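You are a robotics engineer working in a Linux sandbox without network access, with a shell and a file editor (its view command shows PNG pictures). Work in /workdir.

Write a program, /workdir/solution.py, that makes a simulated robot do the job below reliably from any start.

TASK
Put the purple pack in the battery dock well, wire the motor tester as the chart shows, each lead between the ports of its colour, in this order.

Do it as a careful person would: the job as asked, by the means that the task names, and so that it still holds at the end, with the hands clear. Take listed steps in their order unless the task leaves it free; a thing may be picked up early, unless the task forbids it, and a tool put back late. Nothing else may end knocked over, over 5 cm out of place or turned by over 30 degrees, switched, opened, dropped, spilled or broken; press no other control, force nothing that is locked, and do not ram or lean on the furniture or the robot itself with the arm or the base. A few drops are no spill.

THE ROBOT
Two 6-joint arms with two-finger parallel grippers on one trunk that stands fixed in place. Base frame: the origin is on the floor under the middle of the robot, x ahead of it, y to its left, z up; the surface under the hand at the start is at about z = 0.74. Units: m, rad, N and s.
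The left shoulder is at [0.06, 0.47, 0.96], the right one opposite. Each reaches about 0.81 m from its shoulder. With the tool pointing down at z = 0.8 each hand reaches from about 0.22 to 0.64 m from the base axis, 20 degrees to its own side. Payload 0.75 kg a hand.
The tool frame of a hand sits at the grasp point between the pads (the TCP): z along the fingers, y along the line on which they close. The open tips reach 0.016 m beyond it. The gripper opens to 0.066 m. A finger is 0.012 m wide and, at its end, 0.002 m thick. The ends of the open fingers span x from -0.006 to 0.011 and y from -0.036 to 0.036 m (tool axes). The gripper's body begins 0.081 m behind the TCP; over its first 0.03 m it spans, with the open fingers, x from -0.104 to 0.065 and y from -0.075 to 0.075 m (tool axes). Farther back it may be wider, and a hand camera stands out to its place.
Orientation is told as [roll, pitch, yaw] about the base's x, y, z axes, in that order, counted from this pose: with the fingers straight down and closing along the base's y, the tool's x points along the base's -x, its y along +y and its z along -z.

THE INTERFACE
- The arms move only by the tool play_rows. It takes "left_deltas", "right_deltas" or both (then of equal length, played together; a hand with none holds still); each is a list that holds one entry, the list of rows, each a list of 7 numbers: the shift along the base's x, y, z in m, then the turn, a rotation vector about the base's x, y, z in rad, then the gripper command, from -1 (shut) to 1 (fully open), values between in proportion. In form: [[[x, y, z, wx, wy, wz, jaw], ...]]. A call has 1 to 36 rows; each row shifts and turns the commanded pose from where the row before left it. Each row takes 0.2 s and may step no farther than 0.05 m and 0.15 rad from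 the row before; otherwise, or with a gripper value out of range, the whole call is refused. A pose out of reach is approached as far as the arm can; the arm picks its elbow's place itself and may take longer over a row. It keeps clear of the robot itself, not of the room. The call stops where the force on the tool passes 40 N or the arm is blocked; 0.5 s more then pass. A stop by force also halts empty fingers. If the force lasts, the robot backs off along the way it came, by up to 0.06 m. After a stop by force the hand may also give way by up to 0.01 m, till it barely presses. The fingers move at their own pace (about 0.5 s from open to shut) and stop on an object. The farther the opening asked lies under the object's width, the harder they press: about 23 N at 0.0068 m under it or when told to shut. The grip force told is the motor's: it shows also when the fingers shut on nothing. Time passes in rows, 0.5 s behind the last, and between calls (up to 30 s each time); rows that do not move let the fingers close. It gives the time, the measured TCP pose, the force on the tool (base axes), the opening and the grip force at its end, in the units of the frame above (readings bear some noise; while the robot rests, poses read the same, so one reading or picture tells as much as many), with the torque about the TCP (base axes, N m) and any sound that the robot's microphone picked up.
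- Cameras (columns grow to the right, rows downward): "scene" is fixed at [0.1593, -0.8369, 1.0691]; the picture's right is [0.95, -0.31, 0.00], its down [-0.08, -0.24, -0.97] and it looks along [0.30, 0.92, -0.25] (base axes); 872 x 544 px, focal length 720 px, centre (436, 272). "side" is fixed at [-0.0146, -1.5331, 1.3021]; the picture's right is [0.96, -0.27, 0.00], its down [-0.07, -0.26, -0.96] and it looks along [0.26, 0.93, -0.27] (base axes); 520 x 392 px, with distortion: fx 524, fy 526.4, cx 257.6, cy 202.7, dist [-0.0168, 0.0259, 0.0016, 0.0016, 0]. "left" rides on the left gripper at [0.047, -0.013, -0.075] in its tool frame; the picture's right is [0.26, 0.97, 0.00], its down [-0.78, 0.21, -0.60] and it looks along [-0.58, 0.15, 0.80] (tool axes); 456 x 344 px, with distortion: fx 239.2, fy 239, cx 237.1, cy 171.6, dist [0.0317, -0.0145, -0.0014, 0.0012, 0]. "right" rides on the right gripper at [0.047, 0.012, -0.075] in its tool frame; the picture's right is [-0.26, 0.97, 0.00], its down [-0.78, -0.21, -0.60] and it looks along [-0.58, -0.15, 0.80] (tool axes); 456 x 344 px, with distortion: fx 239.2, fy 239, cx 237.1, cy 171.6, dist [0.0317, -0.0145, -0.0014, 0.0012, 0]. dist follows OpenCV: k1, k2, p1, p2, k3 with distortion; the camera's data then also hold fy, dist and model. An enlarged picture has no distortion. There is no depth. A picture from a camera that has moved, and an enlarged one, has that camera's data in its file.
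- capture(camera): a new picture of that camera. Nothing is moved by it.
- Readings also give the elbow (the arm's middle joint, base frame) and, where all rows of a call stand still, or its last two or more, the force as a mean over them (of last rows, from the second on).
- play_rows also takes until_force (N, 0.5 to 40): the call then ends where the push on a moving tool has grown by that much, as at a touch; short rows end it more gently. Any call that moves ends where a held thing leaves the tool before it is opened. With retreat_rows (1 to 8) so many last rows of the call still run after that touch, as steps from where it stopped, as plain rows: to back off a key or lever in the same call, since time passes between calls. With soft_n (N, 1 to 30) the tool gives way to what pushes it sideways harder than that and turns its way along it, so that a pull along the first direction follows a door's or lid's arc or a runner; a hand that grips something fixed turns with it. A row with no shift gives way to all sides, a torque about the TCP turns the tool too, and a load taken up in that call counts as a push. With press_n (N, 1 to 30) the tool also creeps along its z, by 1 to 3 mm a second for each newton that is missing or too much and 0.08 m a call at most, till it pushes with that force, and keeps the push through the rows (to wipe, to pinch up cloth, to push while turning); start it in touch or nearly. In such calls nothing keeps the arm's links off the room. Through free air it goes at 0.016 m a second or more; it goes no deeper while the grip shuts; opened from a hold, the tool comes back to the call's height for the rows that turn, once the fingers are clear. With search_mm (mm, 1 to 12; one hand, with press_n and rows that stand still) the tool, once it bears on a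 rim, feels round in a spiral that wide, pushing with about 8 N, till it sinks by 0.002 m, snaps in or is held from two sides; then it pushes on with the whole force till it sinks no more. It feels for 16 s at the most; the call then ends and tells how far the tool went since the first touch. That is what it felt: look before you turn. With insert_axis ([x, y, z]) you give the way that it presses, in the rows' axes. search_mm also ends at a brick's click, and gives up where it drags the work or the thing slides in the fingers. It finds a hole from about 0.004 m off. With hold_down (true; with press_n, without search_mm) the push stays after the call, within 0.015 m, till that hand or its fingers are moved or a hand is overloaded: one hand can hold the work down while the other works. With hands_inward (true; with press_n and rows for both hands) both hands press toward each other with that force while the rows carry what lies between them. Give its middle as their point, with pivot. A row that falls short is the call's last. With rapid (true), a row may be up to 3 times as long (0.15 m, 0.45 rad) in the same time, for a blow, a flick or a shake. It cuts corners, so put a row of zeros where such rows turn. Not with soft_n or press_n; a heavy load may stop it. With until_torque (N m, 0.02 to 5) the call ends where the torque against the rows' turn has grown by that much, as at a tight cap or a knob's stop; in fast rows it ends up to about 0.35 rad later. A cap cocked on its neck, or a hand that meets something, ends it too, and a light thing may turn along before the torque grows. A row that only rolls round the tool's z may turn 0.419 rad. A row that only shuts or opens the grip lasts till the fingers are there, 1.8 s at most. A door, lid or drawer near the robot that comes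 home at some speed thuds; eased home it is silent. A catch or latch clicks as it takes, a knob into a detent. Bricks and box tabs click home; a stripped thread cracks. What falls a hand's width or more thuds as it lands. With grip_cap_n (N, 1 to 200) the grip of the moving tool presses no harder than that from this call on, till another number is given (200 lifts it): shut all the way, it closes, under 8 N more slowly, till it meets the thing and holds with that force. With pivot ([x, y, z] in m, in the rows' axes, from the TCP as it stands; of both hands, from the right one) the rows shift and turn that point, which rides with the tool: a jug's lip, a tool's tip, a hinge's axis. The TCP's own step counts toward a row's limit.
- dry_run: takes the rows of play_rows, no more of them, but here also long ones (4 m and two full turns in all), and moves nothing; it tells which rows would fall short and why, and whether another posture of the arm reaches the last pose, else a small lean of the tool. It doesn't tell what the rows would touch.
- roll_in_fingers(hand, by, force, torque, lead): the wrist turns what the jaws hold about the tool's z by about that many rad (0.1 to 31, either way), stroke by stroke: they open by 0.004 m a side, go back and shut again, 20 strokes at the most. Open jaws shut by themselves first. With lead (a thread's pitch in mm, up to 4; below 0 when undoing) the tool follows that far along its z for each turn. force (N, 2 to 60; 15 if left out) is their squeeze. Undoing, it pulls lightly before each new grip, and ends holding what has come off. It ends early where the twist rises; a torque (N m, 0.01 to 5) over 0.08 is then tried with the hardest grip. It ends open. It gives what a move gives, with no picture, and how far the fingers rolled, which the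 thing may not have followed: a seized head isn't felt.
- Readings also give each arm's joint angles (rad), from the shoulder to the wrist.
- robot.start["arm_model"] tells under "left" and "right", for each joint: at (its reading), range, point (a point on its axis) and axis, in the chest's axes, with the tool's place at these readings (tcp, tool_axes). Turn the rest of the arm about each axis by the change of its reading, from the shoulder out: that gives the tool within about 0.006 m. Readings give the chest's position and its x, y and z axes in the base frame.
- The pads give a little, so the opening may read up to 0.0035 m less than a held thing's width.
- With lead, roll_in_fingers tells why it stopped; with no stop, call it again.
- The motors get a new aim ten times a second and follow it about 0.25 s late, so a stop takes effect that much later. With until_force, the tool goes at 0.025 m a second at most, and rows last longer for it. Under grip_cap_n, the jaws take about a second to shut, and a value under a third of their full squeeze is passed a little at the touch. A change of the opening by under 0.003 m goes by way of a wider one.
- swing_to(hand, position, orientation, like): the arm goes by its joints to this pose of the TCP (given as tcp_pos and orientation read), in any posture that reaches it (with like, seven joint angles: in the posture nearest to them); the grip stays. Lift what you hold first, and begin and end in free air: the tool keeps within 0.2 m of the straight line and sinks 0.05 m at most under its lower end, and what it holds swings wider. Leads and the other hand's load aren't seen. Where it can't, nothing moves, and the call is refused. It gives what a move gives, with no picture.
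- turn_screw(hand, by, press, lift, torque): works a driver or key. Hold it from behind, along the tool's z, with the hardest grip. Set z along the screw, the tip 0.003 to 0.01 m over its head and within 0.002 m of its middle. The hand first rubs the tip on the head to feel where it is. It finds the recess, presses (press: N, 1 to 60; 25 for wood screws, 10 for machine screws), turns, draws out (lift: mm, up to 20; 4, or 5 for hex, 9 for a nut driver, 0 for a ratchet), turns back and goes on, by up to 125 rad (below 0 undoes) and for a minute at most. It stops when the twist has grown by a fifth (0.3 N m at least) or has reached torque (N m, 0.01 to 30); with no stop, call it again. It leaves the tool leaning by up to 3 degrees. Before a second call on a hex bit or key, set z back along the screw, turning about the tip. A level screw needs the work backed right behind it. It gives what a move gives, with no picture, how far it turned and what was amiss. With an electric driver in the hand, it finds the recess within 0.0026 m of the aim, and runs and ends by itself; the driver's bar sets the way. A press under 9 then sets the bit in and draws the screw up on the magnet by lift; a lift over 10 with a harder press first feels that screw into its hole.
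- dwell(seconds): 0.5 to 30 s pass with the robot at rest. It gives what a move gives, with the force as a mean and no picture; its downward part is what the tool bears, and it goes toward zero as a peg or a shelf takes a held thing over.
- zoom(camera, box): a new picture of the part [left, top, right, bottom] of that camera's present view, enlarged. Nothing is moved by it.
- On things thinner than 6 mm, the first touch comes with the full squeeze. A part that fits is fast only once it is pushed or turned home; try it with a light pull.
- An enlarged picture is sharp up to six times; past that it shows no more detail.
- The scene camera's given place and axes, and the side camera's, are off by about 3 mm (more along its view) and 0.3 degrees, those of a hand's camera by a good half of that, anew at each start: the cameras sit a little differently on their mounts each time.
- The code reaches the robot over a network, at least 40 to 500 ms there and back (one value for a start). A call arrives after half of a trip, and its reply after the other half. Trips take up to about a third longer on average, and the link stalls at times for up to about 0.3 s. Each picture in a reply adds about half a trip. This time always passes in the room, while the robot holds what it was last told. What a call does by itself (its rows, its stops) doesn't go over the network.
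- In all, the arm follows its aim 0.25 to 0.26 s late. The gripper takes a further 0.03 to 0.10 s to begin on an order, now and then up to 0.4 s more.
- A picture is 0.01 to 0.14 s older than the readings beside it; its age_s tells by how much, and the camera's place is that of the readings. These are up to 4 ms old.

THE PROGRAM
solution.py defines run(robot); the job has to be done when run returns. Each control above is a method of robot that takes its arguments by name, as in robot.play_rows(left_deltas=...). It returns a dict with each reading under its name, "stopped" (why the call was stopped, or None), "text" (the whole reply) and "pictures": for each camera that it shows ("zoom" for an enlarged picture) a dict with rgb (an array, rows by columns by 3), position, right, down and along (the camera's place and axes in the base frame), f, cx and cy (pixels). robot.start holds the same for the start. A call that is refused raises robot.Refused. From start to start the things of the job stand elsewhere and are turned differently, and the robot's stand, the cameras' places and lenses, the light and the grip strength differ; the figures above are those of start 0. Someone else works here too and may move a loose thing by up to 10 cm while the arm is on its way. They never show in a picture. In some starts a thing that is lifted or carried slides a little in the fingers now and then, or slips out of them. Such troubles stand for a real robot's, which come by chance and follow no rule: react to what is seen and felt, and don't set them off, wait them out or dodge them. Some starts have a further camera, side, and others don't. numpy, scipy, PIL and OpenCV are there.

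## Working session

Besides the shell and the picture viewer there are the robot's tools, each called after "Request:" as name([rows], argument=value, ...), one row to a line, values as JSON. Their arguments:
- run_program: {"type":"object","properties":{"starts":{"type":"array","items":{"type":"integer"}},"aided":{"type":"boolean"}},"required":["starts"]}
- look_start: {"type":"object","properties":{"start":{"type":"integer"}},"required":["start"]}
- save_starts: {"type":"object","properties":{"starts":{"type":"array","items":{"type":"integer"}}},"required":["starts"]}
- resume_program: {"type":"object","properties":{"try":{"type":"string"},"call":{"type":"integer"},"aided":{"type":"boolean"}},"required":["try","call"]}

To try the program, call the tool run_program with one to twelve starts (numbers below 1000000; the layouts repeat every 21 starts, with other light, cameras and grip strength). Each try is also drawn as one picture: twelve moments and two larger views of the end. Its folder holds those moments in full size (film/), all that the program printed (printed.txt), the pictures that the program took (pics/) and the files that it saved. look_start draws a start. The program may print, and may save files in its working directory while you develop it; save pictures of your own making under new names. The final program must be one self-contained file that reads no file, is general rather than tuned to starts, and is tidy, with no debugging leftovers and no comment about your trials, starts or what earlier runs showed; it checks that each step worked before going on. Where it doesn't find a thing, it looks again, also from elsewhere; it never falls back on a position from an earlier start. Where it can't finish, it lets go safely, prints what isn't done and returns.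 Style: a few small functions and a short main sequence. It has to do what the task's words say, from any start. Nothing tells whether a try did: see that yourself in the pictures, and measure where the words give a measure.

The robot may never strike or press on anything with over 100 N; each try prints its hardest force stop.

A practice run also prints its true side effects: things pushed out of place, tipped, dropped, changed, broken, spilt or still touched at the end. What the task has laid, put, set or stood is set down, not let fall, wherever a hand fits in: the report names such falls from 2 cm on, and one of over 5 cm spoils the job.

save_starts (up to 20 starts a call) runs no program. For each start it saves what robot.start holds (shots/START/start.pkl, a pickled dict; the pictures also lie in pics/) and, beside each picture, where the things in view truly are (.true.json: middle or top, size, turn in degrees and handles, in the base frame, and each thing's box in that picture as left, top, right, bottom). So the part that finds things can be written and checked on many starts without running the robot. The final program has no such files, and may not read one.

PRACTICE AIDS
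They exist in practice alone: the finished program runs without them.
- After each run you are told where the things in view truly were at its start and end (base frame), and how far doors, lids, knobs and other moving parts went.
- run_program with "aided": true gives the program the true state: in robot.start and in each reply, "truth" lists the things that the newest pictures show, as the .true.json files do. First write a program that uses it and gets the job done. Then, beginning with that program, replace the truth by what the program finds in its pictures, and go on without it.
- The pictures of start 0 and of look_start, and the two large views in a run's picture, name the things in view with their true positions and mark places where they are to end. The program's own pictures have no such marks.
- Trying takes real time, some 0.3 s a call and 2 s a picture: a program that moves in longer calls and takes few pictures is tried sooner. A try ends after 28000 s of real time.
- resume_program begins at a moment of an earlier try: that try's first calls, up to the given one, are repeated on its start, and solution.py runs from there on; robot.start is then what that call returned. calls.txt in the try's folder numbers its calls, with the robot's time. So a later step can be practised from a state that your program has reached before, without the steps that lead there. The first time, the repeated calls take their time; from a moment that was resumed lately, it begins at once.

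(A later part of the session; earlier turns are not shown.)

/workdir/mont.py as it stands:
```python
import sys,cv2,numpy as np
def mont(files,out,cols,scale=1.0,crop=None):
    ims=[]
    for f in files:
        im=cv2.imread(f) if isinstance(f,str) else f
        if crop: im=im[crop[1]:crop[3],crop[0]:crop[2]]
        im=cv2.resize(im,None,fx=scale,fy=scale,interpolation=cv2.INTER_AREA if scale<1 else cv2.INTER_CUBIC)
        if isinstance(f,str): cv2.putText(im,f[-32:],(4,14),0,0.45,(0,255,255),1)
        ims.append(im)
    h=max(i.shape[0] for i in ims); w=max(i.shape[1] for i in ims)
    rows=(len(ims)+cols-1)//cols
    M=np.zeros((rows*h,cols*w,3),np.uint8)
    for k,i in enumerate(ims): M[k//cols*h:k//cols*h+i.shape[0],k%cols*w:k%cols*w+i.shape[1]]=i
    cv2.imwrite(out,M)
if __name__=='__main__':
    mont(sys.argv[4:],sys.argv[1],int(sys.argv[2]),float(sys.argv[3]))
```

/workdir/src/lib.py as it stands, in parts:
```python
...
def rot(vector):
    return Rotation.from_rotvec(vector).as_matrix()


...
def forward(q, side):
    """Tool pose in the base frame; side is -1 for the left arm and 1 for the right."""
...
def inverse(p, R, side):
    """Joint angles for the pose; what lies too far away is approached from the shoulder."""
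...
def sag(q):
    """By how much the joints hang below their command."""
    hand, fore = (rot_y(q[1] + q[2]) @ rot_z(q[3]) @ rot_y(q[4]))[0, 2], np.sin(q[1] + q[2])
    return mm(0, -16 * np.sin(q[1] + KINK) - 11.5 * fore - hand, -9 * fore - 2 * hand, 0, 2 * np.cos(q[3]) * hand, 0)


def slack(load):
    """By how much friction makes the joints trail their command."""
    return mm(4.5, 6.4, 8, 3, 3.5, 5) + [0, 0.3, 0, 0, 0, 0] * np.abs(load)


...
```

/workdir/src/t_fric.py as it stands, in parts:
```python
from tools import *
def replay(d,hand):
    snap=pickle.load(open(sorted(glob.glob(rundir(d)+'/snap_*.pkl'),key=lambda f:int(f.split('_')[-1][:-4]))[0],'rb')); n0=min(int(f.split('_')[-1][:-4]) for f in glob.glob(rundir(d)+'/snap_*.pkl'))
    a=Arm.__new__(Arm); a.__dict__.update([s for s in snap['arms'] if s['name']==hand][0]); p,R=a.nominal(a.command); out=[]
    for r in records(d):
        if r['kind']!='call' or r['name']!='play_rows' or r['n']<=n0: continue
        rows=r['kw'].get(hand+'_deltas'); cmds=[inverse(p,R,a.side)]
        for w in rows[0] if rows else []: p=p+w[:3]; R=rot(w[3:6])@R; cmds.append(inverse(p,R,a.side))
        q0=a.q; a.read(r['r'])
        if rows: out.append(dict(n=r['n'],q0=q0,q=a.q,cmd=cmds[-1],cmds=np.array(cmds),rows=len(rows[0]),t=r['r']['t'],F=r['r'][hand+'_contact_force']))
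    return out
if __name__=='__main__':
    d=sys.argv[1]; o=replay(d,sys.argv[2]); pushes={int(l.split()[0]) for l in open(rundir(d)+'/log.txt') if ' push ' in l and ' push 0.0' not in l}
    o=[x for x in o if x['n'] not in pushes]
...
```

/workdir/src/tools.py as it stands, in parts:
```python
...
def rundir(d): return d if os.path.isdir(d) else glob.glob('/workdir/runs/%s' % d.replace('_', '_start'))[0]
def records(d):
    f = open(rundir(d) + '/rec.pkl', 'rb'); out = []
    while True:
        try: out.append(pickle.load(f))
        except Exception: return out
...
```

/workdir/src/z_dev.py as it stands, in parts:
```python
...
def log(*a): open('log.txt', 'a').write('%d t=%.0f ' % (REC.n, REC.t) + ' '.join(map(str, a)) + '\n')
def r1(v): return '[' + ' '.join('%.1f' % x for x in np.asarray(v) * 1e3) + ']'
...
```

View /workdir/v/a.png

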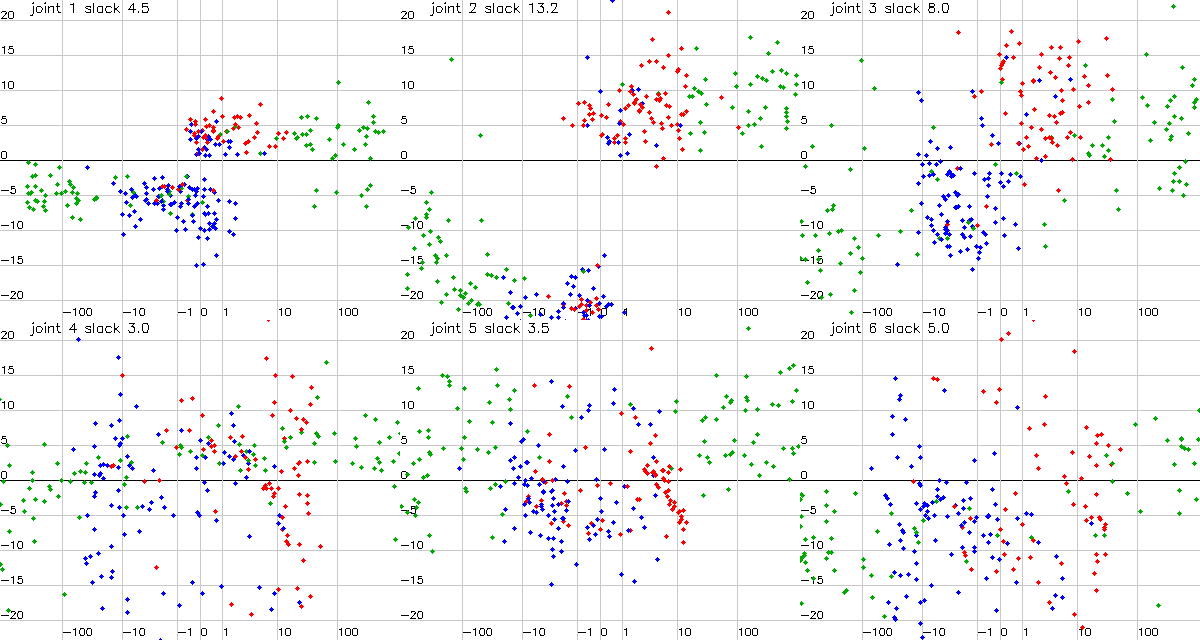

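```bash
cd /workdir/src; cat > t_fric2.py <<'E'
from t_fric import *
from scipy.optimize import least_squares
d,hand=sys.argv[1:3]; side=-1 if hand=='left' else 1; o=replay(d,hand); L=open(rundir(d)+'/log.txt').readlines()
pushes={int(l.split()[0]) for l in L if ' push ' in l}; o=[x for x in o if x['n'] not in pushes and x['n']-1 not in pushes]
P=[forward(x['cmd'],side) for x in o]; Q=np.array([x['q'] for x in o]); dq=np.array([x['q']-x['q0'] for x in o])
last=np.array([x['cmds'][-1]-x['cmds'][-2] for x in o]); ok=(np.abs(dq)>1.5e-3)&(dq*last>0); S=np.array([sag(q) for q in Q]); B=np.array([slack(s) for s in S])
def res(z,full=False):
    C=np.array([inverse(p+z[:3],R@rot(z[3:6]),side) for p,R in P]); r=(C-Q-S*z[12:18]-np.sign(dq)*B*z[6:12])*1e3
    return r if full else np.r_[r[ok],(z[12:]-1)*.5]
z0=np.r_[np.zeros(6),np.ones(12)]
def rep(z): r=res(z,True); print(np.array([1.48*np.median(np.abs(r[ok[:,j],j])) for j in range(6)]).round(2))
rep(z0); z=least_squares(res,z0,loss='soft_l1',x_scale=np.r_[[1e-3]*6,[.1]*12]).x; print(r1(z[:6]),z[6:].round(2)); rep(z)
r=res(z,True); one=np.array([x['rows']==1 for x in o])
for name,m in (('nudges',one),('moves',~one)): print(name,[('%.1f+-%.1f'%(np.median((r*np.sign(dq))[ok[:,j]&m,j]),1.48*np.median(np.abs(r[ok[:,j]&m,j])))) for j in range(6)])
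E
python3 t_fric2.py 013_1 left; python3 t_fric2.py 013_1 right
```

```text
[2.05 7.79 6.82 6.49 6.87 8.33]
[ 0.   0.2 -2.8 -3.7  2.2 -2.1] [ 1.01  1.07  1.02  0.89  0.43  0.81  1.    0.99  1.21  1.   -0.65  1.  ]
[1.6  2.43 4.94 5.88 4.24 6.21]
nudges ['0.4+-2.0', '0.4+-2.3', '-0.8+-5.6', '-0.6+-9.1', '-0.4+-4.1', '-2.4+-9.3']
moves ['-0.2+-1.4', '-0.3+-2.6', '0.5+-3.9', '0.5+-3.2', '0.6+-4.3', '0.8+-4.1']
[2.8  5.48 7.11 4.68 5.2  5.27]
[-1.3  0.2 -1.3  3.3  3.4 -1.6] [ 0.88  0.89  0.87  0.85  0.76  1.02  1.    0.98  0.9   1.   -5.33  1.  ]
[1.85 3.13 5.82 2.48 3.03 2.79]
nudges ['1.0+-1.5', '-3.7+-5.4', '0.1+-5.5', '-1.2+-1.8', '2.6+-3.9', '-2.3+-3.4']
moves ['-0.0+-1.8', '0.2+-3.0', '-0.6+-5.8', '0.2+-2.7', '0.1+-3.0', '0.1+-2.8']
```

```bash
cd /workdir/src; cat >> t_fric2.py <<'E'
r=res(np.r_[z[:6],np.ones(12)],True)
for x,a,k,w in zip(o,r,ok,dq):
    if 36<x['n']<100 or 370<x['n']<400: print(x['n'],x['rows'],' '.join('%6.1f%s'%(v,'+' if u>0 else '-') if m else '       ' for v,m,u in zip(a,k,w)),x['q'].round(1))
E
python3 t_fric2.py 013_1 left | tail -n +6
```

```text
38 10   -2.5+    1.8+    3.6-   -1.2+   -8.4+         [ 0.7  0.6  1.  -0.   1.5  0.5]
40 14                    0.5+   -8.9-   -1.1-    3.2+ [ 1.   0.5  1.8 -1.1  0.7  1.9]
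42 15    0.0-    0.6+    2.2-   -2.0+   -3.8+   -0.3- [1.  0.7 0.9 0.  1.6 0.3]
44 10    2.4-   -4.1-    9.8+   -3.4-            7.1- [ 0.8  0.5  1.3 -0.1  1.6 -0.7]
46 7    1.4-    4.1-    6.2+   -1.5-   -3.1-    6.2- [ 0.5  0.1  1.8 -0.1  1.3 -1. ]
48 34    1.1-   -0.4+            0.7+   -0.5-    1.0+ [0.2 0.2 1.8 0.4 1.3 1.2]
50 12    1.0+   -0.7-    6.6+   -0.3-   -4.4+   -0.4- [ 0.5 -0.4  2.1  0.   1.5  0.5]
62 11   -0.9+    3.9+   -3.0-   -0.4+            0.7+ [1.1 0.5 1.5 0.  1.2 1.1]
64 11   -0.5+    0.5+    7.9-    2.7-   -6.6+    0.3- [ 1.1  1.1  0.6  0.   1.9 -0. ]
66 6    0.9-   -4.8-   13.2+   -1.0-   -7.2-    2.5- [ 1.1  1.   1.  -0.   1.5 -0. ]
68 1    0.5+    5.1+           -2.7-   -4.9+    0.4- [ 1.1  1.   1.  -0.   1.5 -0. ]
69 1            4.9+    0.2+            3.0-         [ 1.1  1.   1.  -0.   1.5 -0. ]
70 1            6.5+   -2.4+   -4.8+    4.6-         [ 1.1  1.   1.  -0.   1.5 -0. ]
71 1                                                 [ 1.1  1.   1.  -0.   1.5 -0. ]
72 4           -1.7-    5.6-           -3.3+    5.2- [ 1.1  1.   1.  -0.   1.6 -0. ]
74 16            2.4+           -1.6-   -5.2-   -0.2+ [ 0.8  1.   0.9 -0.   1.3  0.9]
76 1           -0.5+                   -5.7-    3.3- [ 0.8  1.   0.9 -0.   1.3  0.9]
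77 1   -1.3+                                         [ 0.8  1.   0.9 -0.   1.3  0.9]
78 1                                                 [ 0.8  1.   0.9 -0.   1.3  0.9]
87 9    1.5+    1.8-   -3.0+   -1.5-            0.8+ [ 0.8  0.9  1.  -0.   1.2  0.9]
89 18   -1.5-   -0.5-    6.6+   -1.8-   -2.2-    2.9+ [ 0.7  0.1  1.9 -0.3  1.1  1.4]
90 9    1.7-    5.6+   -2.0-  -16.2-    1.8-         [ 0.6  0.7  1.5 -1.1  0.6  1.6]
93 5            3.0+    2.2+  -13.2-   -2.3-    6.6+ [ 0.6  0.7  1.5 -1.2  0.5  1.7]
95 1   -1.4-    3.1+            3.2-    2.4-         [ 0.6  0.8  1.5 -1.2  0.5  1.7]
96 1    0.5-    2.5+                    6.1-         [ 0.6  0.8  1.5 -1.2  0.5  1.7]
97 1                    0.4-           -0.9+         [ 0.6  0.8  1.5 -1.2  0.5  1.7]
98 1    0.4+                                   13.8- [ 0.6  0.8  1.5 -1.2  0.5  1.7]
371 1                   -4.7+   -1.8-    7.8-   -0.3+ [ 0.6  0.7  1.5 -1.1  0.5  1.6]
372 1    1.8+    1.6+   -5.0+    0.7-           -4.3+ [ 0.6  0.7  1.5 -1.1  0.5  1.6]
376 1                                   -0.1+         [ 0.6  0.8  1.5 -1.1  0.5  1.6]
377 4           -1.4-   -3.2-    1.9+    1.9+   -2.1- [ 0.6  0.7  1.5 -1.   0.5  1.5]
378 22            2.5+                                 [ 0.7  0.7  1.5 -0.2  1.3 -0.3]
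379 4   -0.1-    1.6+           -2.0+   12.1-         [ 0.7  0.8  1.5 -0.2  1.3 -0.3]
380 1                                                 [ 0.7  0.8  1.5 -0.2  1.3 -0.3]
381 5   -0.2+    1.8-   -6.3-   -2.1+    5.6+    2.3- [ 0.7  0.7  1.4 -0.2  1.4 -0.3]
382 1                                                 [ 0.7  0.7  1.4 -0.2  1.4 -0.3]
383 8   -0.3-           -9.7-   -0.8+   -0.9+    3.8+ [ 0.6  0.6  1.   0.   1.5 -0. ]
385 18           -1.0-   -2.9+    2.0-    6.6-   -3.5+ [ 0.9  0.5  1.9 -1.5  0.6  2. ]
387 20    0.3-    3.9+  -13.0-    0.6+    5.0+   -0.2- [ 0.9  0.7  0.9  0.   1.5 -0.2]
389 10    0.7-    0.3-   -0.6+   -0.4-           -2.1- [ 0.8  0.5  1.3 -0.1  1.5 -1.2]
391 7    0.3-   -1.0-    0.9+    3.3-    4.9-    0.6- [ 0.4  0.1  1.8 -0.1  1.3 -1.6]
393 21   -0.3-    3.9+   -9.2-    5.8+    4.1+    1.6+ [0.4 0.4 1.4 0.2 1.5 0.9]
395 9    7.4+    2.3-   -4.6+   -2.2-            6.2- [ 0.5 -0.4  2.1  0.   1.5  0.5]
```

```bash
cd /workdir/src; sed -i 's/for w in rows\[0\] if rows else \[\]: p=p+w\[:3\]; R=rot(w\[3:6\])@R;/for w in rows[0] if rows else []: p=p+np.round(w[:3],RP); R=rot(np.round(w[3:6],RR))@R;/; s/^def replay/RP,RR=int(os.environ.get("RP",9)),int(os.environ.get("RR",9))\ndef replay/' t_fric.py; for a in "4 3" "3 3" "4 4" "9 3"; do set -- $a; echo $a; RP=$1 RR=$2 python3 t_fric2.py 013_1 left | sed -n 3p; done; python3 - <<'E'
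from tools import *
import json
R=[r for r in records('013_1') if r['kind']=='call' and r['name']=='play_rows']
import collections
print(collections.Counter(k for r in R for k in r['r'] if not k.startswith(('left_','right_'))))
for r in R:
    ex={k:v for k,v in r['r'].items() if not k.startswith(('left_','right_','chest')) and k not in('t','stopped','heard')}
    if ex and r['n']<140: print(r['n'],str(ex)[:200])
E
```

```text
4 3
[ 1.91  2.63  4.12  7.3   4.1  12.72]
3 3
[10.15 17.96 27.5  16.14 14.   20.7 ]
4 4
[1.48 2.29 3.27 5.53 3.6  5.03]
9 3
[ 1.99  2.92  4.97  7.11  4.58 15.28]
Counter({'stopped': 371, 't': 371, 'chest position': 371, 'chest axes': 371, "left joints allow a turn about the tool's z of": 316, "right joints allow a turn about the tool's z of": 55, 'heard': 1})
1 {"left joints allow a turn about the tool's z of": [3.491, -2.443]}
2 {"right joints allow a turn about the tool's z of": [2.618, -3.316]}
4 {"right joints allow a turn about the tool's z of": [1.222, -4.712]}
6 {"right joints allow a turn about the tool's z of": [3.316, -2.793]}
8 {"right joints allow a turn about the tool's z of": [3.84, -2.269]}
10 {"right joints allow a turn about the tool's z of": [2.967, -3.142]}
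12 {"right joints allow a turn about the tool's z of": [2.793, -3.142]}
14 {"right joints allow a turn about the tool's z of": [2.793, -3.142]}
16 {"right joints allow a turn about the tool's z of": [2.793, -3.142]}
18 {"right joints allow a turn about the tool's z of": [2.793, -3.142]}
19 {"right joints allow a turn about the tool's z of": [2.793, -3.142]}
20 {"right joints allow a turn about the tool's z of": [2.793, -3.142]}
21 {"right joints allow a turn about the tool's z of": [2.793, -3.142]}
22 {"right joints allow a turn about the tool's z of": [2.269, -3.665]}
24 {"right joints allow a turn about the tool's z of": [2.269, -3.665]}
25 {"right joints allow a turn about the tool's z of": [2.269, -3.665]}
26 {"right joints allow a turn about the tool's z of": [2.269, -3.665]}
27 {"right joints allow a turn about the tool's z of": [2.269, -3.665]}
28 {"right joints allow a turn about the tool's z of": [2.269, -3.665]}
29 {"right joints allow a turn about the tool's z of": [2.269, -3.665]}
30 {"right joints allow a turn about the tool's z of": [2.269, -3.665]}
31 {"right joints allow a turn about the tool's z of": [2.269, -3.665]}
32 {"right joints allow a turn about the tool's z of": [2.269, -3.665]}
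33 {"right joints allow a turn about the tool's z of": [2.269, -3.665]}
35 {"right joints allow a turn about the tool's z of": [2.618, -3.316]}
37 {"right joints allow a turn about the tool's z of": [2.443, -3.491]}
38 {"left joints allow a turn about the tool's z of": [3.491, -2.443]}
40 {"left joints allow a turn about the tool's z of": [4.887, -1.047]}
42 {"left joints allow a turn about the tool's z of": [3.316, -2.618]}
44 {"left joints allow a turn about the tool's z of": [2.269, -3.665]}
46 {"left joints allow a turn about the tool's z of": [2.094, -4.014]}
48 {"left joints allow a turn about the tool's z of": [4.189, -1.745]}
50 {"left joints allow a turn about the tool's z of": [3.491, -2.443]}
51 {"right joints allow a turn about the tool's z of": [2.618, -3.316]}
53 {"right joints allow a turn about the tool's z of": [1.222, -4.712]}
55 {"right joints allow a turn about the tool's z of": [3.316, -2.793]}
57 {"right joints allow a turn about the tool's z of": [3.84, -2.269]}
59 {"right joints allow a turn about the tool's z of": [2.967, -3.142]}
61 {"right joints allow a turn about the tool's z of": [2.443, -3.491]}
62 {"left joints allow a turn about the tool's z of": [4.189, -1.92]}
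64 {"left joints allow a turn about the tool's z of": [2.967, -2.967]}
66 {"left joints allow a turn about the tool's z of": [2.967, -2.967]}
68 {"left joints allow a turn about the tool's z of": [2.967, -2.967]}
69 {"left joints allow a turn about the tool's z of": [2.967, -2.967]}
70 {"left joints allow a turn about the tool's z of": [2.967, -2.967]}
71 {"left joints allow a turn about the tool's z of": [2.967, -2.967]}
72 {"left joints allow a turn about the tool's z of": [2.967, -2.967]}
74 {"left joints allow a turn about the tool's z of": [3.84, -2.094]}
76 {"left joints allow a turn about the tool's z of": [3.84, -2.094]}
77 {"left joints allow a turn about the tool's z of": [3.84, -2.094]}
78 {"left joints allow a turn about the tool's z of": [3.84, -2.094]}
79 {"left joints allow a turn about the tool's z of": [3.84, -2.094]}
80 {"left joints allow a turn about the tool's z of": [3.84, -2.094]}
81 {"left joints allow a turn about the tool's z of": [3.84, -2.094]}
82 {"left joints allow a turn about the tool's z of": [3.84, -2.094]}
83 {"left joints allow a turn about the tool's z of": [3.84, -2.094]}
84 {"left joints allow a turn about the tool's z of": [3.84, -2.094]}
85 {"left joints allow a turn about the tool's z of": [3.84, -2.094]}
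86 {"left joints allow a turn about the tool's z of": [3.84, -2.094]}
87 {"left joints allow a turn about the tool's z of": [3.84, -2.094]}
89 {"left joints allow a turn about the tool's z of": [4.363, -1.571]}
90 {"left joints allow a turn about the tool's z of": [4.712, -1.396]}
93 {"left joints allow a turn about the tool's z of": [4.712, -1.222]}
95 {"left joints allow a turn about the tool's z of": [4.712, -1.222]}
96 {"left joints allow a turn about the tool's z of": [4.712, -1.222]}
97 {"left joints allow a turn about the tool's z of": [4.712, -1.222]}
98 {"left joints allow a turn about the tool's z of": [4.712, -1.222]}
99 {"left joints allow a turn about the tool's z of": [4.712, -1.222]}
100 {"left joints allow a turn about the tool's z of": [4.712, -1.222]}
102 {"left joints allow a turn about the tool's z of": [4.712, -1.222]}
103 {"left joints allow a turn about the tool's z of": [4.712, -1.222]}
104 {"left joints allow a turn about the tool's z of": [4.712, -1.222]}
105 {"left joints allow a turn about the tool's z of": [4.712, -1.396]}
106 {"left joints allow a turn about the tool's z of": [4.712, -1.222]}
107 {"left joints allow a turn about the tool's z of": [4.712, -1.396]}
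109 {"left joints allow a turn about the tool's z of": [4.712, -1.396]}
110 {"left joints allow a turn about the tool's z of": [4.712, -1.396]}
111 {"left joints allow a turn about the tool's z of": [4.538, -1.396]}
112 {"left joints allow a turn about the tool's z of": [4.538, -1.396]}
113 {"left joints allow a turn about the tool's z of": [4.538, -1.571]}
114 {"left joints allow a turn about the tool's z of": [4.538, -1.571]}
115 {"left joints allow a turn about the tool's z of": [4.538, -1.571]}
116 {"left joints allow a turn about the tool's z of": [4.538, -1.571]}
118 {"left joints allow a turn about the tool's z of": [4.538, -1.571]}
119 {"left joints allow a turn about the tool's z of": [4.538, -1.571]}
120 {"left joints allow a turn about the tool's z of": [4.363, -1.571]}
121 {"left joints allow a turn about the tool's z of": [4.363, -1.571]}
122 {"left joints allow a turn about the tool's z of": [4.363, -1.571]}
123 {"left joints allow a turn about the tool's z of": [4.363, -1.571]}
124 {"left joints allow a turn about the tool's z of": [4.363, -1.571]}
126 {"left joints allow a turn about the tool's z of": [4.363, -1.571]}
127 {"left joints allow a turn about the tool's z of": [4.363, -1.571]}
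128 {"left joints allow a turn about the tool's z of": [4.363, -1.571]}
129 {"left joints allow a turn about the tool's z of": [4.363, -1.571]}
130 {"left joints allow a turn about the tool's z of": [4.363, -1.571]}
131 {"left joints allow a turn about the tool's z of": [4.363, -1.571]}
132 {"left joints allow a turn about the tool's z of": [4.538, -1.571]}
134 {"left joints allow a turn about the tool's z of": [4.363, -1.571]}
135 {"left joints allow a turn about the tool's z of": [4.363, -1.571]}
136 {"left joints allow a turn about the tool's z of": [4.538, -1.571]}
137 {"left joints allow a turn about the tool's z of": [4.538, -1.571]}
138 {"left joints allow a turn about the tool's z of": [4.538, -1.571]}
139 {"left joints allow a turn about the tool's z of": [4.538, -1.571]}
```

```bash
cd /workdir/src; python3 see.py 013_1 23-25,51-53,65,67 4 0.9
```

```text
(no output)
```

View /workdir/v/a.png

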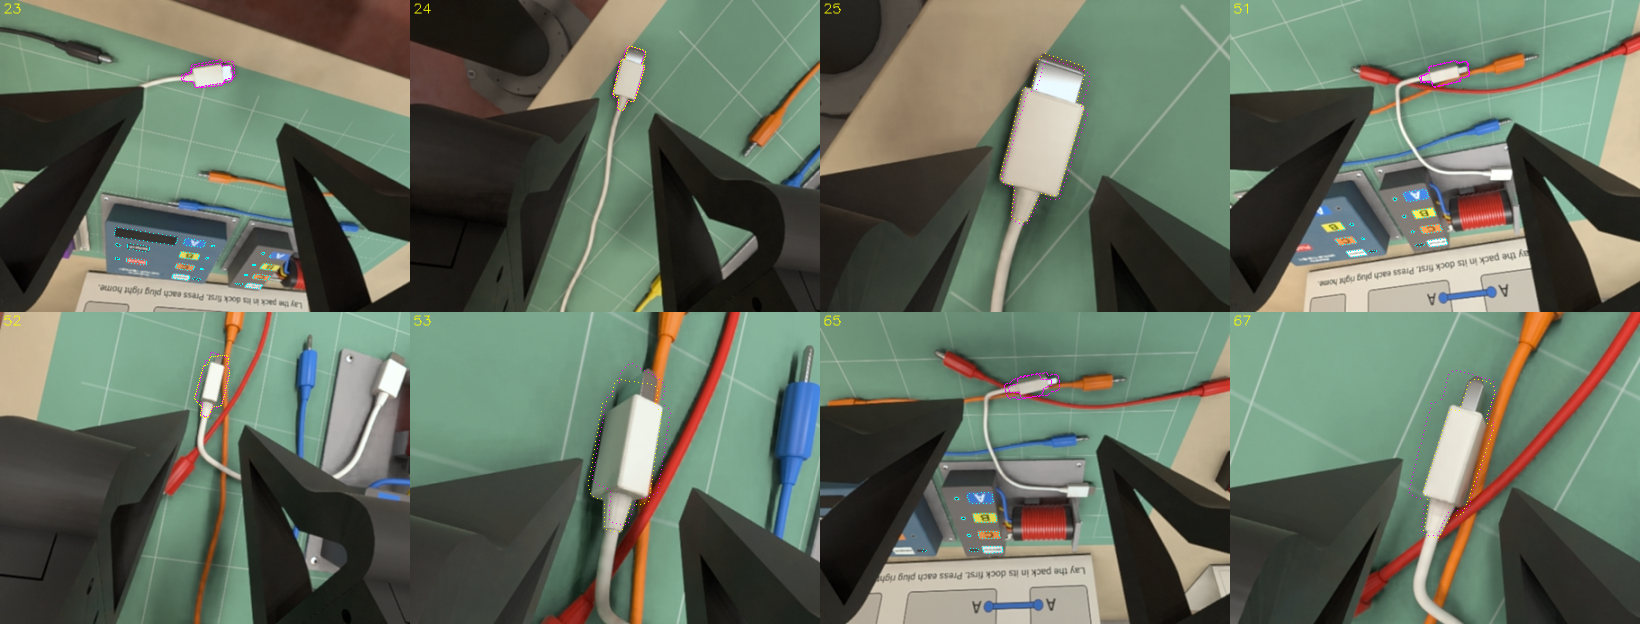

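```bash
cd /workdir; ls; wc -l src/*.py; cat mk.sh; cat src/a_geo.py src/d_arm.py
```

```text
dev
last.sh
mk.sh
mont.py
pics
pm.py
runs
shots
solution.py
src
start0
v
   107 src/a_geo.py
   234 src/b_bench.py
   312 src/c_plug.py
   188 src/d_arm.py
   182 src/e_plan.py
   100 src/f_job.py
   113 src/g_pack.py
   247 src/h_leads.py
  1483 src/lib.py
    19 src/see.py
    19 src/t_find.py
    25 src/t_fric.py
    17 src/t_fric2.py
    13 src/t_held.py
    12 src/t_pack.py
    23 src/t_plan.py
    29 src/t_shape.py
     8 src/t_tmp.py
    38 src/tools.py
    10 src/x1.py
     3 src/x2.py
   101 src/z_dev.py
  3283 total
cd /workdir/src; cat [a-h]_*.py > lib.py; cat lib.py z_dev.py $1.py > ../solution.py
"""Lays the battery pack in its dock and wires the motor tester.

Everything is worked out in the bench frame: its origin is the middle of the dock
on the table, and its axes are those of the robot's base. The hand cameras are
located against a model of the bench, which also calibrates the arms as they go.
"""
import copy
import itertools
from dataclasses import dataclass, field

import cv2
import numpy as np
from scipy.spatial.transform import Rotation

MM = 1e-3
TABLE = 0.74
X, Y, UP = np.eye(3)


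class Setback(Exception):
    """A step did not work; the caller may look again and retry."""


# ---------------------------------------------------------------- geometry

def mm(*values):
    return np.array(values, float) * MM


def ramp(x, low, high):
    return np.clip((x - low) / (high - low), 0, 1)


def unit(v):
    return v / (np.linalg.norm(v, axis=-1, keepdims=True) + 1e-12)


def rot(vector):
    return Rotation.from_rotvec(vector).as_matrix()


def rotvec(R):
    return Rotation.from_matrix(R).as_rotvec()


def rot_y(a):
    c, s = np.cos(a), np.sin(a)
    return np.array([[c, 0, s], [0, 1.0, 0], [-s, 0, c]])


def rot_z(a):
    c, s = np.cos(a), np.sin(a)
    return np.array([[c, -s, 0], [s, c, 0], [0, 0, 1.0]])


FINGERS_DOWN = np.diag([-1.0, 1, -1])


def tool(heading, lean, roll=0):
    """Tool axes, from degrees. The camera faces the heading; leaning points the fingers that way."""
    return Rotation.from_euler("xyz", [roll, -lean, heading], degrees=True).as_matrix() @ FINGERS_DOWN


def frame(axis, across):
    """Axes with z along `axis` and y as near to `across` as can be."""
    x = unit(np.cross(across, axis))
    return np.stack([x, np.cross(axis, x), axis], -1)


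UPPER_ARM, FOREARM, HAND, KINK = 0.30594, 0.3, 0.1997, 0.1974


def shoulder(side):
    return np.array([0.06, -0.47 * side, 0.96])


def forward(q, side):
    """Tool pose in the base frame; side is -1 for the left arm and 1 for the right."""
    waist = rot_z(side * q[0])
    fore = waist @ rot_y(q[1] + q[2])
    R = fore @ rot_z(side * q[3]) @ rot_y(q[4]) @ rot_z(side * q[5])
    upper = (waist @ rot_y(q[1] + KINK))[:, 2]
    return shoulder(side) + UPPER_ARM * upper + FOREARM * fore[:, 2] + HAND * R[:, 2], R


def inverse(p, R, side):
    """Joint angles for the pose; what lies too far away is approached from the shoulder."""
    wrist = p - HAND * R[:, 2] - shoulder(side)
    d = np.clip(np.linalg.norm(wrist), 0.1, 0.6)
    azimuth, polar = np.arctan2(wrist[1], wrist[0]), np.arccos(unit(wrist)[2])
    upper = polar - np.arccos((UPPER_ARM**2 + d * d - FOREARM**2) / (2 * UPPER_ARM * d))
    fore = polar + np.arccos((FOREARM**2 + d * d - UPPER_ARM**2) / (2 * FOREARM * d))
    W = (rot_z(azimuth) @ rot_y(fore)).T @ R
    return np.array([side * azimuth, upper - KINK, fore - upper + KINK, side * np.arctan2(W[1, 2], W[0, 2]),
                     np.arccos(np.clip(W[2, 2], -1, 1)), side * np.arctan2(W[2, 1], -W[2, 0])])


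def difference(a, b):
    """The shift and turn that lead from pose b to pose a."""
    return np.r_[a[0] - b[0], rotvec(a[1] @ b[1].T)]


def jacobian(pose_of, x):
    here = pose_of(x)
    return np.array([difference(pose_of(x + step), here) for step in np.eye(len(x)) * 1e-6]).T / 1e-6


# ---------------------------------------------------------------- the arms

LOWEST = np.array([-3.0, -1.7, 0.42, -2.9, 0.17, -3.0])
HIGHEST = np.array([3.0, 1.2, 3.0, 2.9, 2.1, 3.0])
STIFFNESS = np.array([43, 265, 227, 10.4, 37.1, 10.4])
PAD = mm(3.5, 0, 10.4)
FULL_OPENING = 66 * MM
# A finger's cross sections, from its tip up: z, least x, greatest x and thickness.
FINGER = mm((16.5, -1.5, 8.5, 2), (-20, -22.5, 16, 19), (-38, -29, 26, 30), (-70, -27, 22, 40))


def sag(q):
    """By how much the joints hang below their command."""
    hand, fore = (rot_y(q[1] + q[2]) @ rot_z(q[3]) @ rot_y(q[4]))[0, 2], np.sin(q[1] + q[2])
    return mm(0, -16 * np.sin(q[1] + KINK) - 11.5 * fore - hand, -9 * fore - 2 * hand, 0, 2 * np.cos(q[3]) * hand, 0)


def slack(load):
    """By how much friction makes the joints trail their command."""
    return mm(4.5, 6.4, 8, 3, 3.5, 5) + [0, 0.3, 0, 0, 0, 0] * np.abs(load)


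def finger_sections(gap, side):
    return np.array([[(x, side * (gap / 2 + y), z) for x, y in ((x0, 0), (x1, 0), (x1, thick), (x0, thick))]
                     for z, x0, x1, thick in FINGER])


def mask_fingers(view, gap):
    for side in (-1, 1):
        sections = finger_sections(gap - 1.2 * MM, side)
        for pair in zip(sections, sections[1:]):
            hull = cv2.convexHull(np.int32(view.pixel(np.concatenate(pair))))
            cv2.fillConvexPoly(view.free, hull, 0)
            cv2.polylines(view.free, [hull], True, 0, 4)


class Arm:
    """One arm, moved in the bench frame.

    `errors` is estimated from the pictures: the six joints' offsets, the camera's shift
    and turn on its mount, and the base's place in the bench frame.
    """

    def __init__(self, robot, name, origin):
        self.robot, self.name, self.side = robot, name, -1 if name == "left" else 1
        self.errors = np.r_[np.zeros(12), -origin]
        self.covariance = np.diag(np.repeat([0.01, 0.04, 0.0025, 0.003, 0.007], 3)**2)
        self.opening, self.bias, self.parked = FULL_OPENING, np.zeros(6), False
        self.lens = robot.start["pictures"][name]
        self.read(robot.start)
        self.load, self.last_seen = sag(self.q), self.q
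        self.command = self.q + self.load

    def read(self, reply):
        """Takes the readings over; the tool's pose refines the rounded joint angles."""
        self.reply, self.gap = reply, reply[self.name + "_finger_gap"]
        q = np.delete(reply[self.name + "_joint angles"], 2)
        R = Rotation.from_euler("xyz", reply[self.name + "_orientation"]).as_matrix() @ FINGERS_DOWN
        weight = np.repeat([10, 2.5], 3)
        J = jacobian(self.nominal, q) * weight[:, None]
        miss = difference((np.array(reply[self.name + "_tcp_pos"]), R), self.nominal(q)) * weight
        self.q = q + np.linalg.solve(J.T @ J + np.eye(6), J.T @ miss)

    def nominal(self, q):
        return forward(q, self.side)

    def pose(self, at=PAD, q=None, errors=None):
        """Where the point `at` of the tool truly is, and the tool's axes."""
        errors = self.errors if errors is None else errors
        p, R = self.nominal((self.q if q is None else q) + errors[:6])
        return p + errors[12:] + R @ at, R

    def solve(self, p, R, at=PAD):
        q = inverse(p - R @ at - self.errors[12:], R, self.side)
        return np.clip(q - self.errors[:6], LOWEST, HIGHEST)

    def look(self, close=False, calibrate=True):
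        """A picture from the hand's camera, placed in the bench frame; `close` enlarges the fingertips."""
        size = np.array(self.lens["rgb"].shape[1::-1] * 2, float)
        box = size * ([0.25, 0.08, 0.75, 0.58] if close else [0, 0, 1, 1])
        view = View(self.robot.zoom(camera=self.name, box=box.tolist())["pictures"]["zoom"])
        told = view.within(*self.nominal(self.q))

        def camera(errors):
            p, R = self.pose(told.p + errors[6:9], errors=errors)
            return p, R @ rot(errors[9:12]) @ told.R

        view.p, view.R = camera(self.errors)
        mask_fingers(view.within(*self.pose(np.zeros(3))), self.gap)
        view.located = calibrate and self.calibrate(view, jacobian(camera, self.errors))
        view.p, view.R = camera(self.errors)
        view.hand, view.tool = self.name, self.pose(np.zeros(3))
        return view

    def calibrate(self, view, H):
        """One Kalman step on the errors, from where the bench appears in the view."""
        self.covariance[:6, :6] += np.eye(6) * 0.0012**2 * min(np.abs(self.q - self.last_seen).max(), 1)
        self.last_seen = self.q
        noise = np.diag(np.repeat([0.0003, 0.001], 3)**2)
        S = H @ self.covariance @ H.T + noise
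        score, p, R, covariance = locate(view, BENCH, SOLIDS, 2 * S)
        if score < 25:
            return False
        gain = self.covariance @ H.T @ np.linalg.inv(S)
        left = np.linalg.inv(np.linalg.inv(covariance + noise) + np.linalg.inv(S))
        self.errors = self.errors + gain @ difference((p, R), (view.p, view.R))
        self.covariance = self.covariance - gain @ (S - left) @ gain.T
        return True

    def send(self, commands, rest=0, **options):
        """Plays the joint commands as rows; False if the robot stopped short."""
        poses, rows = [self.nominal(q) for q in [self.command, *commands]], []
        jaw = float(2 * self.opening / FULL_OPENING - 1)
        for a, b in zip(poses, poses[1:]):
            step = difference(b, a)
            count = int(max(np.linalg.norm(step[:3]) / 0.049, np.linalg.norm(step[3:]) / 0.149)) + 1
            rows += [[*(step / count).tolist(), jaw]] * count
        rows += [[0, 0, 0, 0, 0, 0, jaw]] * rest
        for first in range(0, len(rows), 36):
            self.read(self.robot.play_rows(**{self.name + "_deltas": [rows[first:first + 36]]}, **options))
            if self.reply["stopped"]:
                self.command = self.q
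                return False
        self.command = [self.command, *commands][-1]
        return True

    def grip(self, opening, **options):
        self.opening = opening
        self.send([], 1, **options)

    def path(self, start, p, R, at, speed):
        """Joint angles that take the point `at` along a straight line, while the wrist turns joint by joint."""
        goal = self.solve(p, R, at)
        a, b = self.pose(at, start)[0], self.pose(at, goal)[0]
        n = int(max(np.linalg.norm(b - a) / 0.04, np.abs(goal - start).max() / 0.13) / speed) + 1
        path = []
        for t in np.r_[0.35, 1:n, n - 0.35, n] / n if n > 1 else [1]:
            between = start + (goal - start) * t
            q = self.solve(a + (b - a) * t, self.pose(at, between)[1], at)
            path.append(q if np.abs(q - between).max() < 0.7 else between)
        return path

    def follow(self, path, at=PAD, push=0):
        """Leads the joints by their sag and friction, and by what a downward push (N) takes."""
        lag, commands = self.command - path[0] - self.load - self.bias, []
        for a, b in zip(path, path[1:]):
            self.load = sag(b)
            if push:
                self.load = self.load - push * jacobian(lambda q: self.pose(at, q), b)[2] / STIFFNESS
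            lead = np.sign(b - a) * slack(self.load)
            lag = np.where(np.abs(b - a) > 1e-5, np.where(lag * lead < 0, 0.8 * lead, lead), lag)
            commands.append(b + self.load + self.bias + lag)
        arrived = self.send(commands)
        if arrived and not push:
            lag, band, way = self.command - self.q - self.load - self.bias, slack(self.load), self.q - path[0]
            moved = (np.abs(way) > 1e-3) & (way * (path[-1] - path[-2]) > 0)
            excess = lag - np.where(moved, np.sign(way) * band, np.clip(lag, -band, band))
            self.bias = np.clip(self.bias + [0.7, 0.7, 0.7, 0, 0, 0] * excess, -0.008, 0.008)
        return arrived

    def move(self, *poses, at=PAD, speed=1.0):
        """Takes the point `at` of the tool through the poses."""
        path, self.parked = [self.q], False
        for p, R in poses:
            path += self.path(path[-1], p, R, at, speed)
        if not self.follow(path, at):
            raise Setback("the hand met something")

    def nudge(self, p, R, at=PAD, push=0):
        """A small step toward the pose, by those joints that have a real part in it."""
        weight, moving = np.repeat([1, 0.04], 3), np.ones(6)
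        J = jacobian(lambda q: self.pose(at, q), self.q) * weight[:, None]
        miss = difference((p, R), self.pose(at)) * weight
        for _ in range(2):
            step = np.linalg.solve((J * moving).T @ (J * moving) + np.eye(6) * 0.015**2, (J * moving).T @ miss)
            moving = np.abs(step) > 8e-4
        self.follow([self.q, self.q + step * moving], at, push)

    def settle(self, p, R, at=PAD, tolerance=0.6 * MM, tries=4):
        for _ in range(tries):
            if np.linalg.norm((self.pose(at)[0] - p) * [1, 1, 0.6]) > tolerance:
                self.nudge(p, R, at)

    def back_off(self, distance):
        p, R = self.pose()
        self.move((p - R[:, 2] * distance, R), speed=0.5)
```

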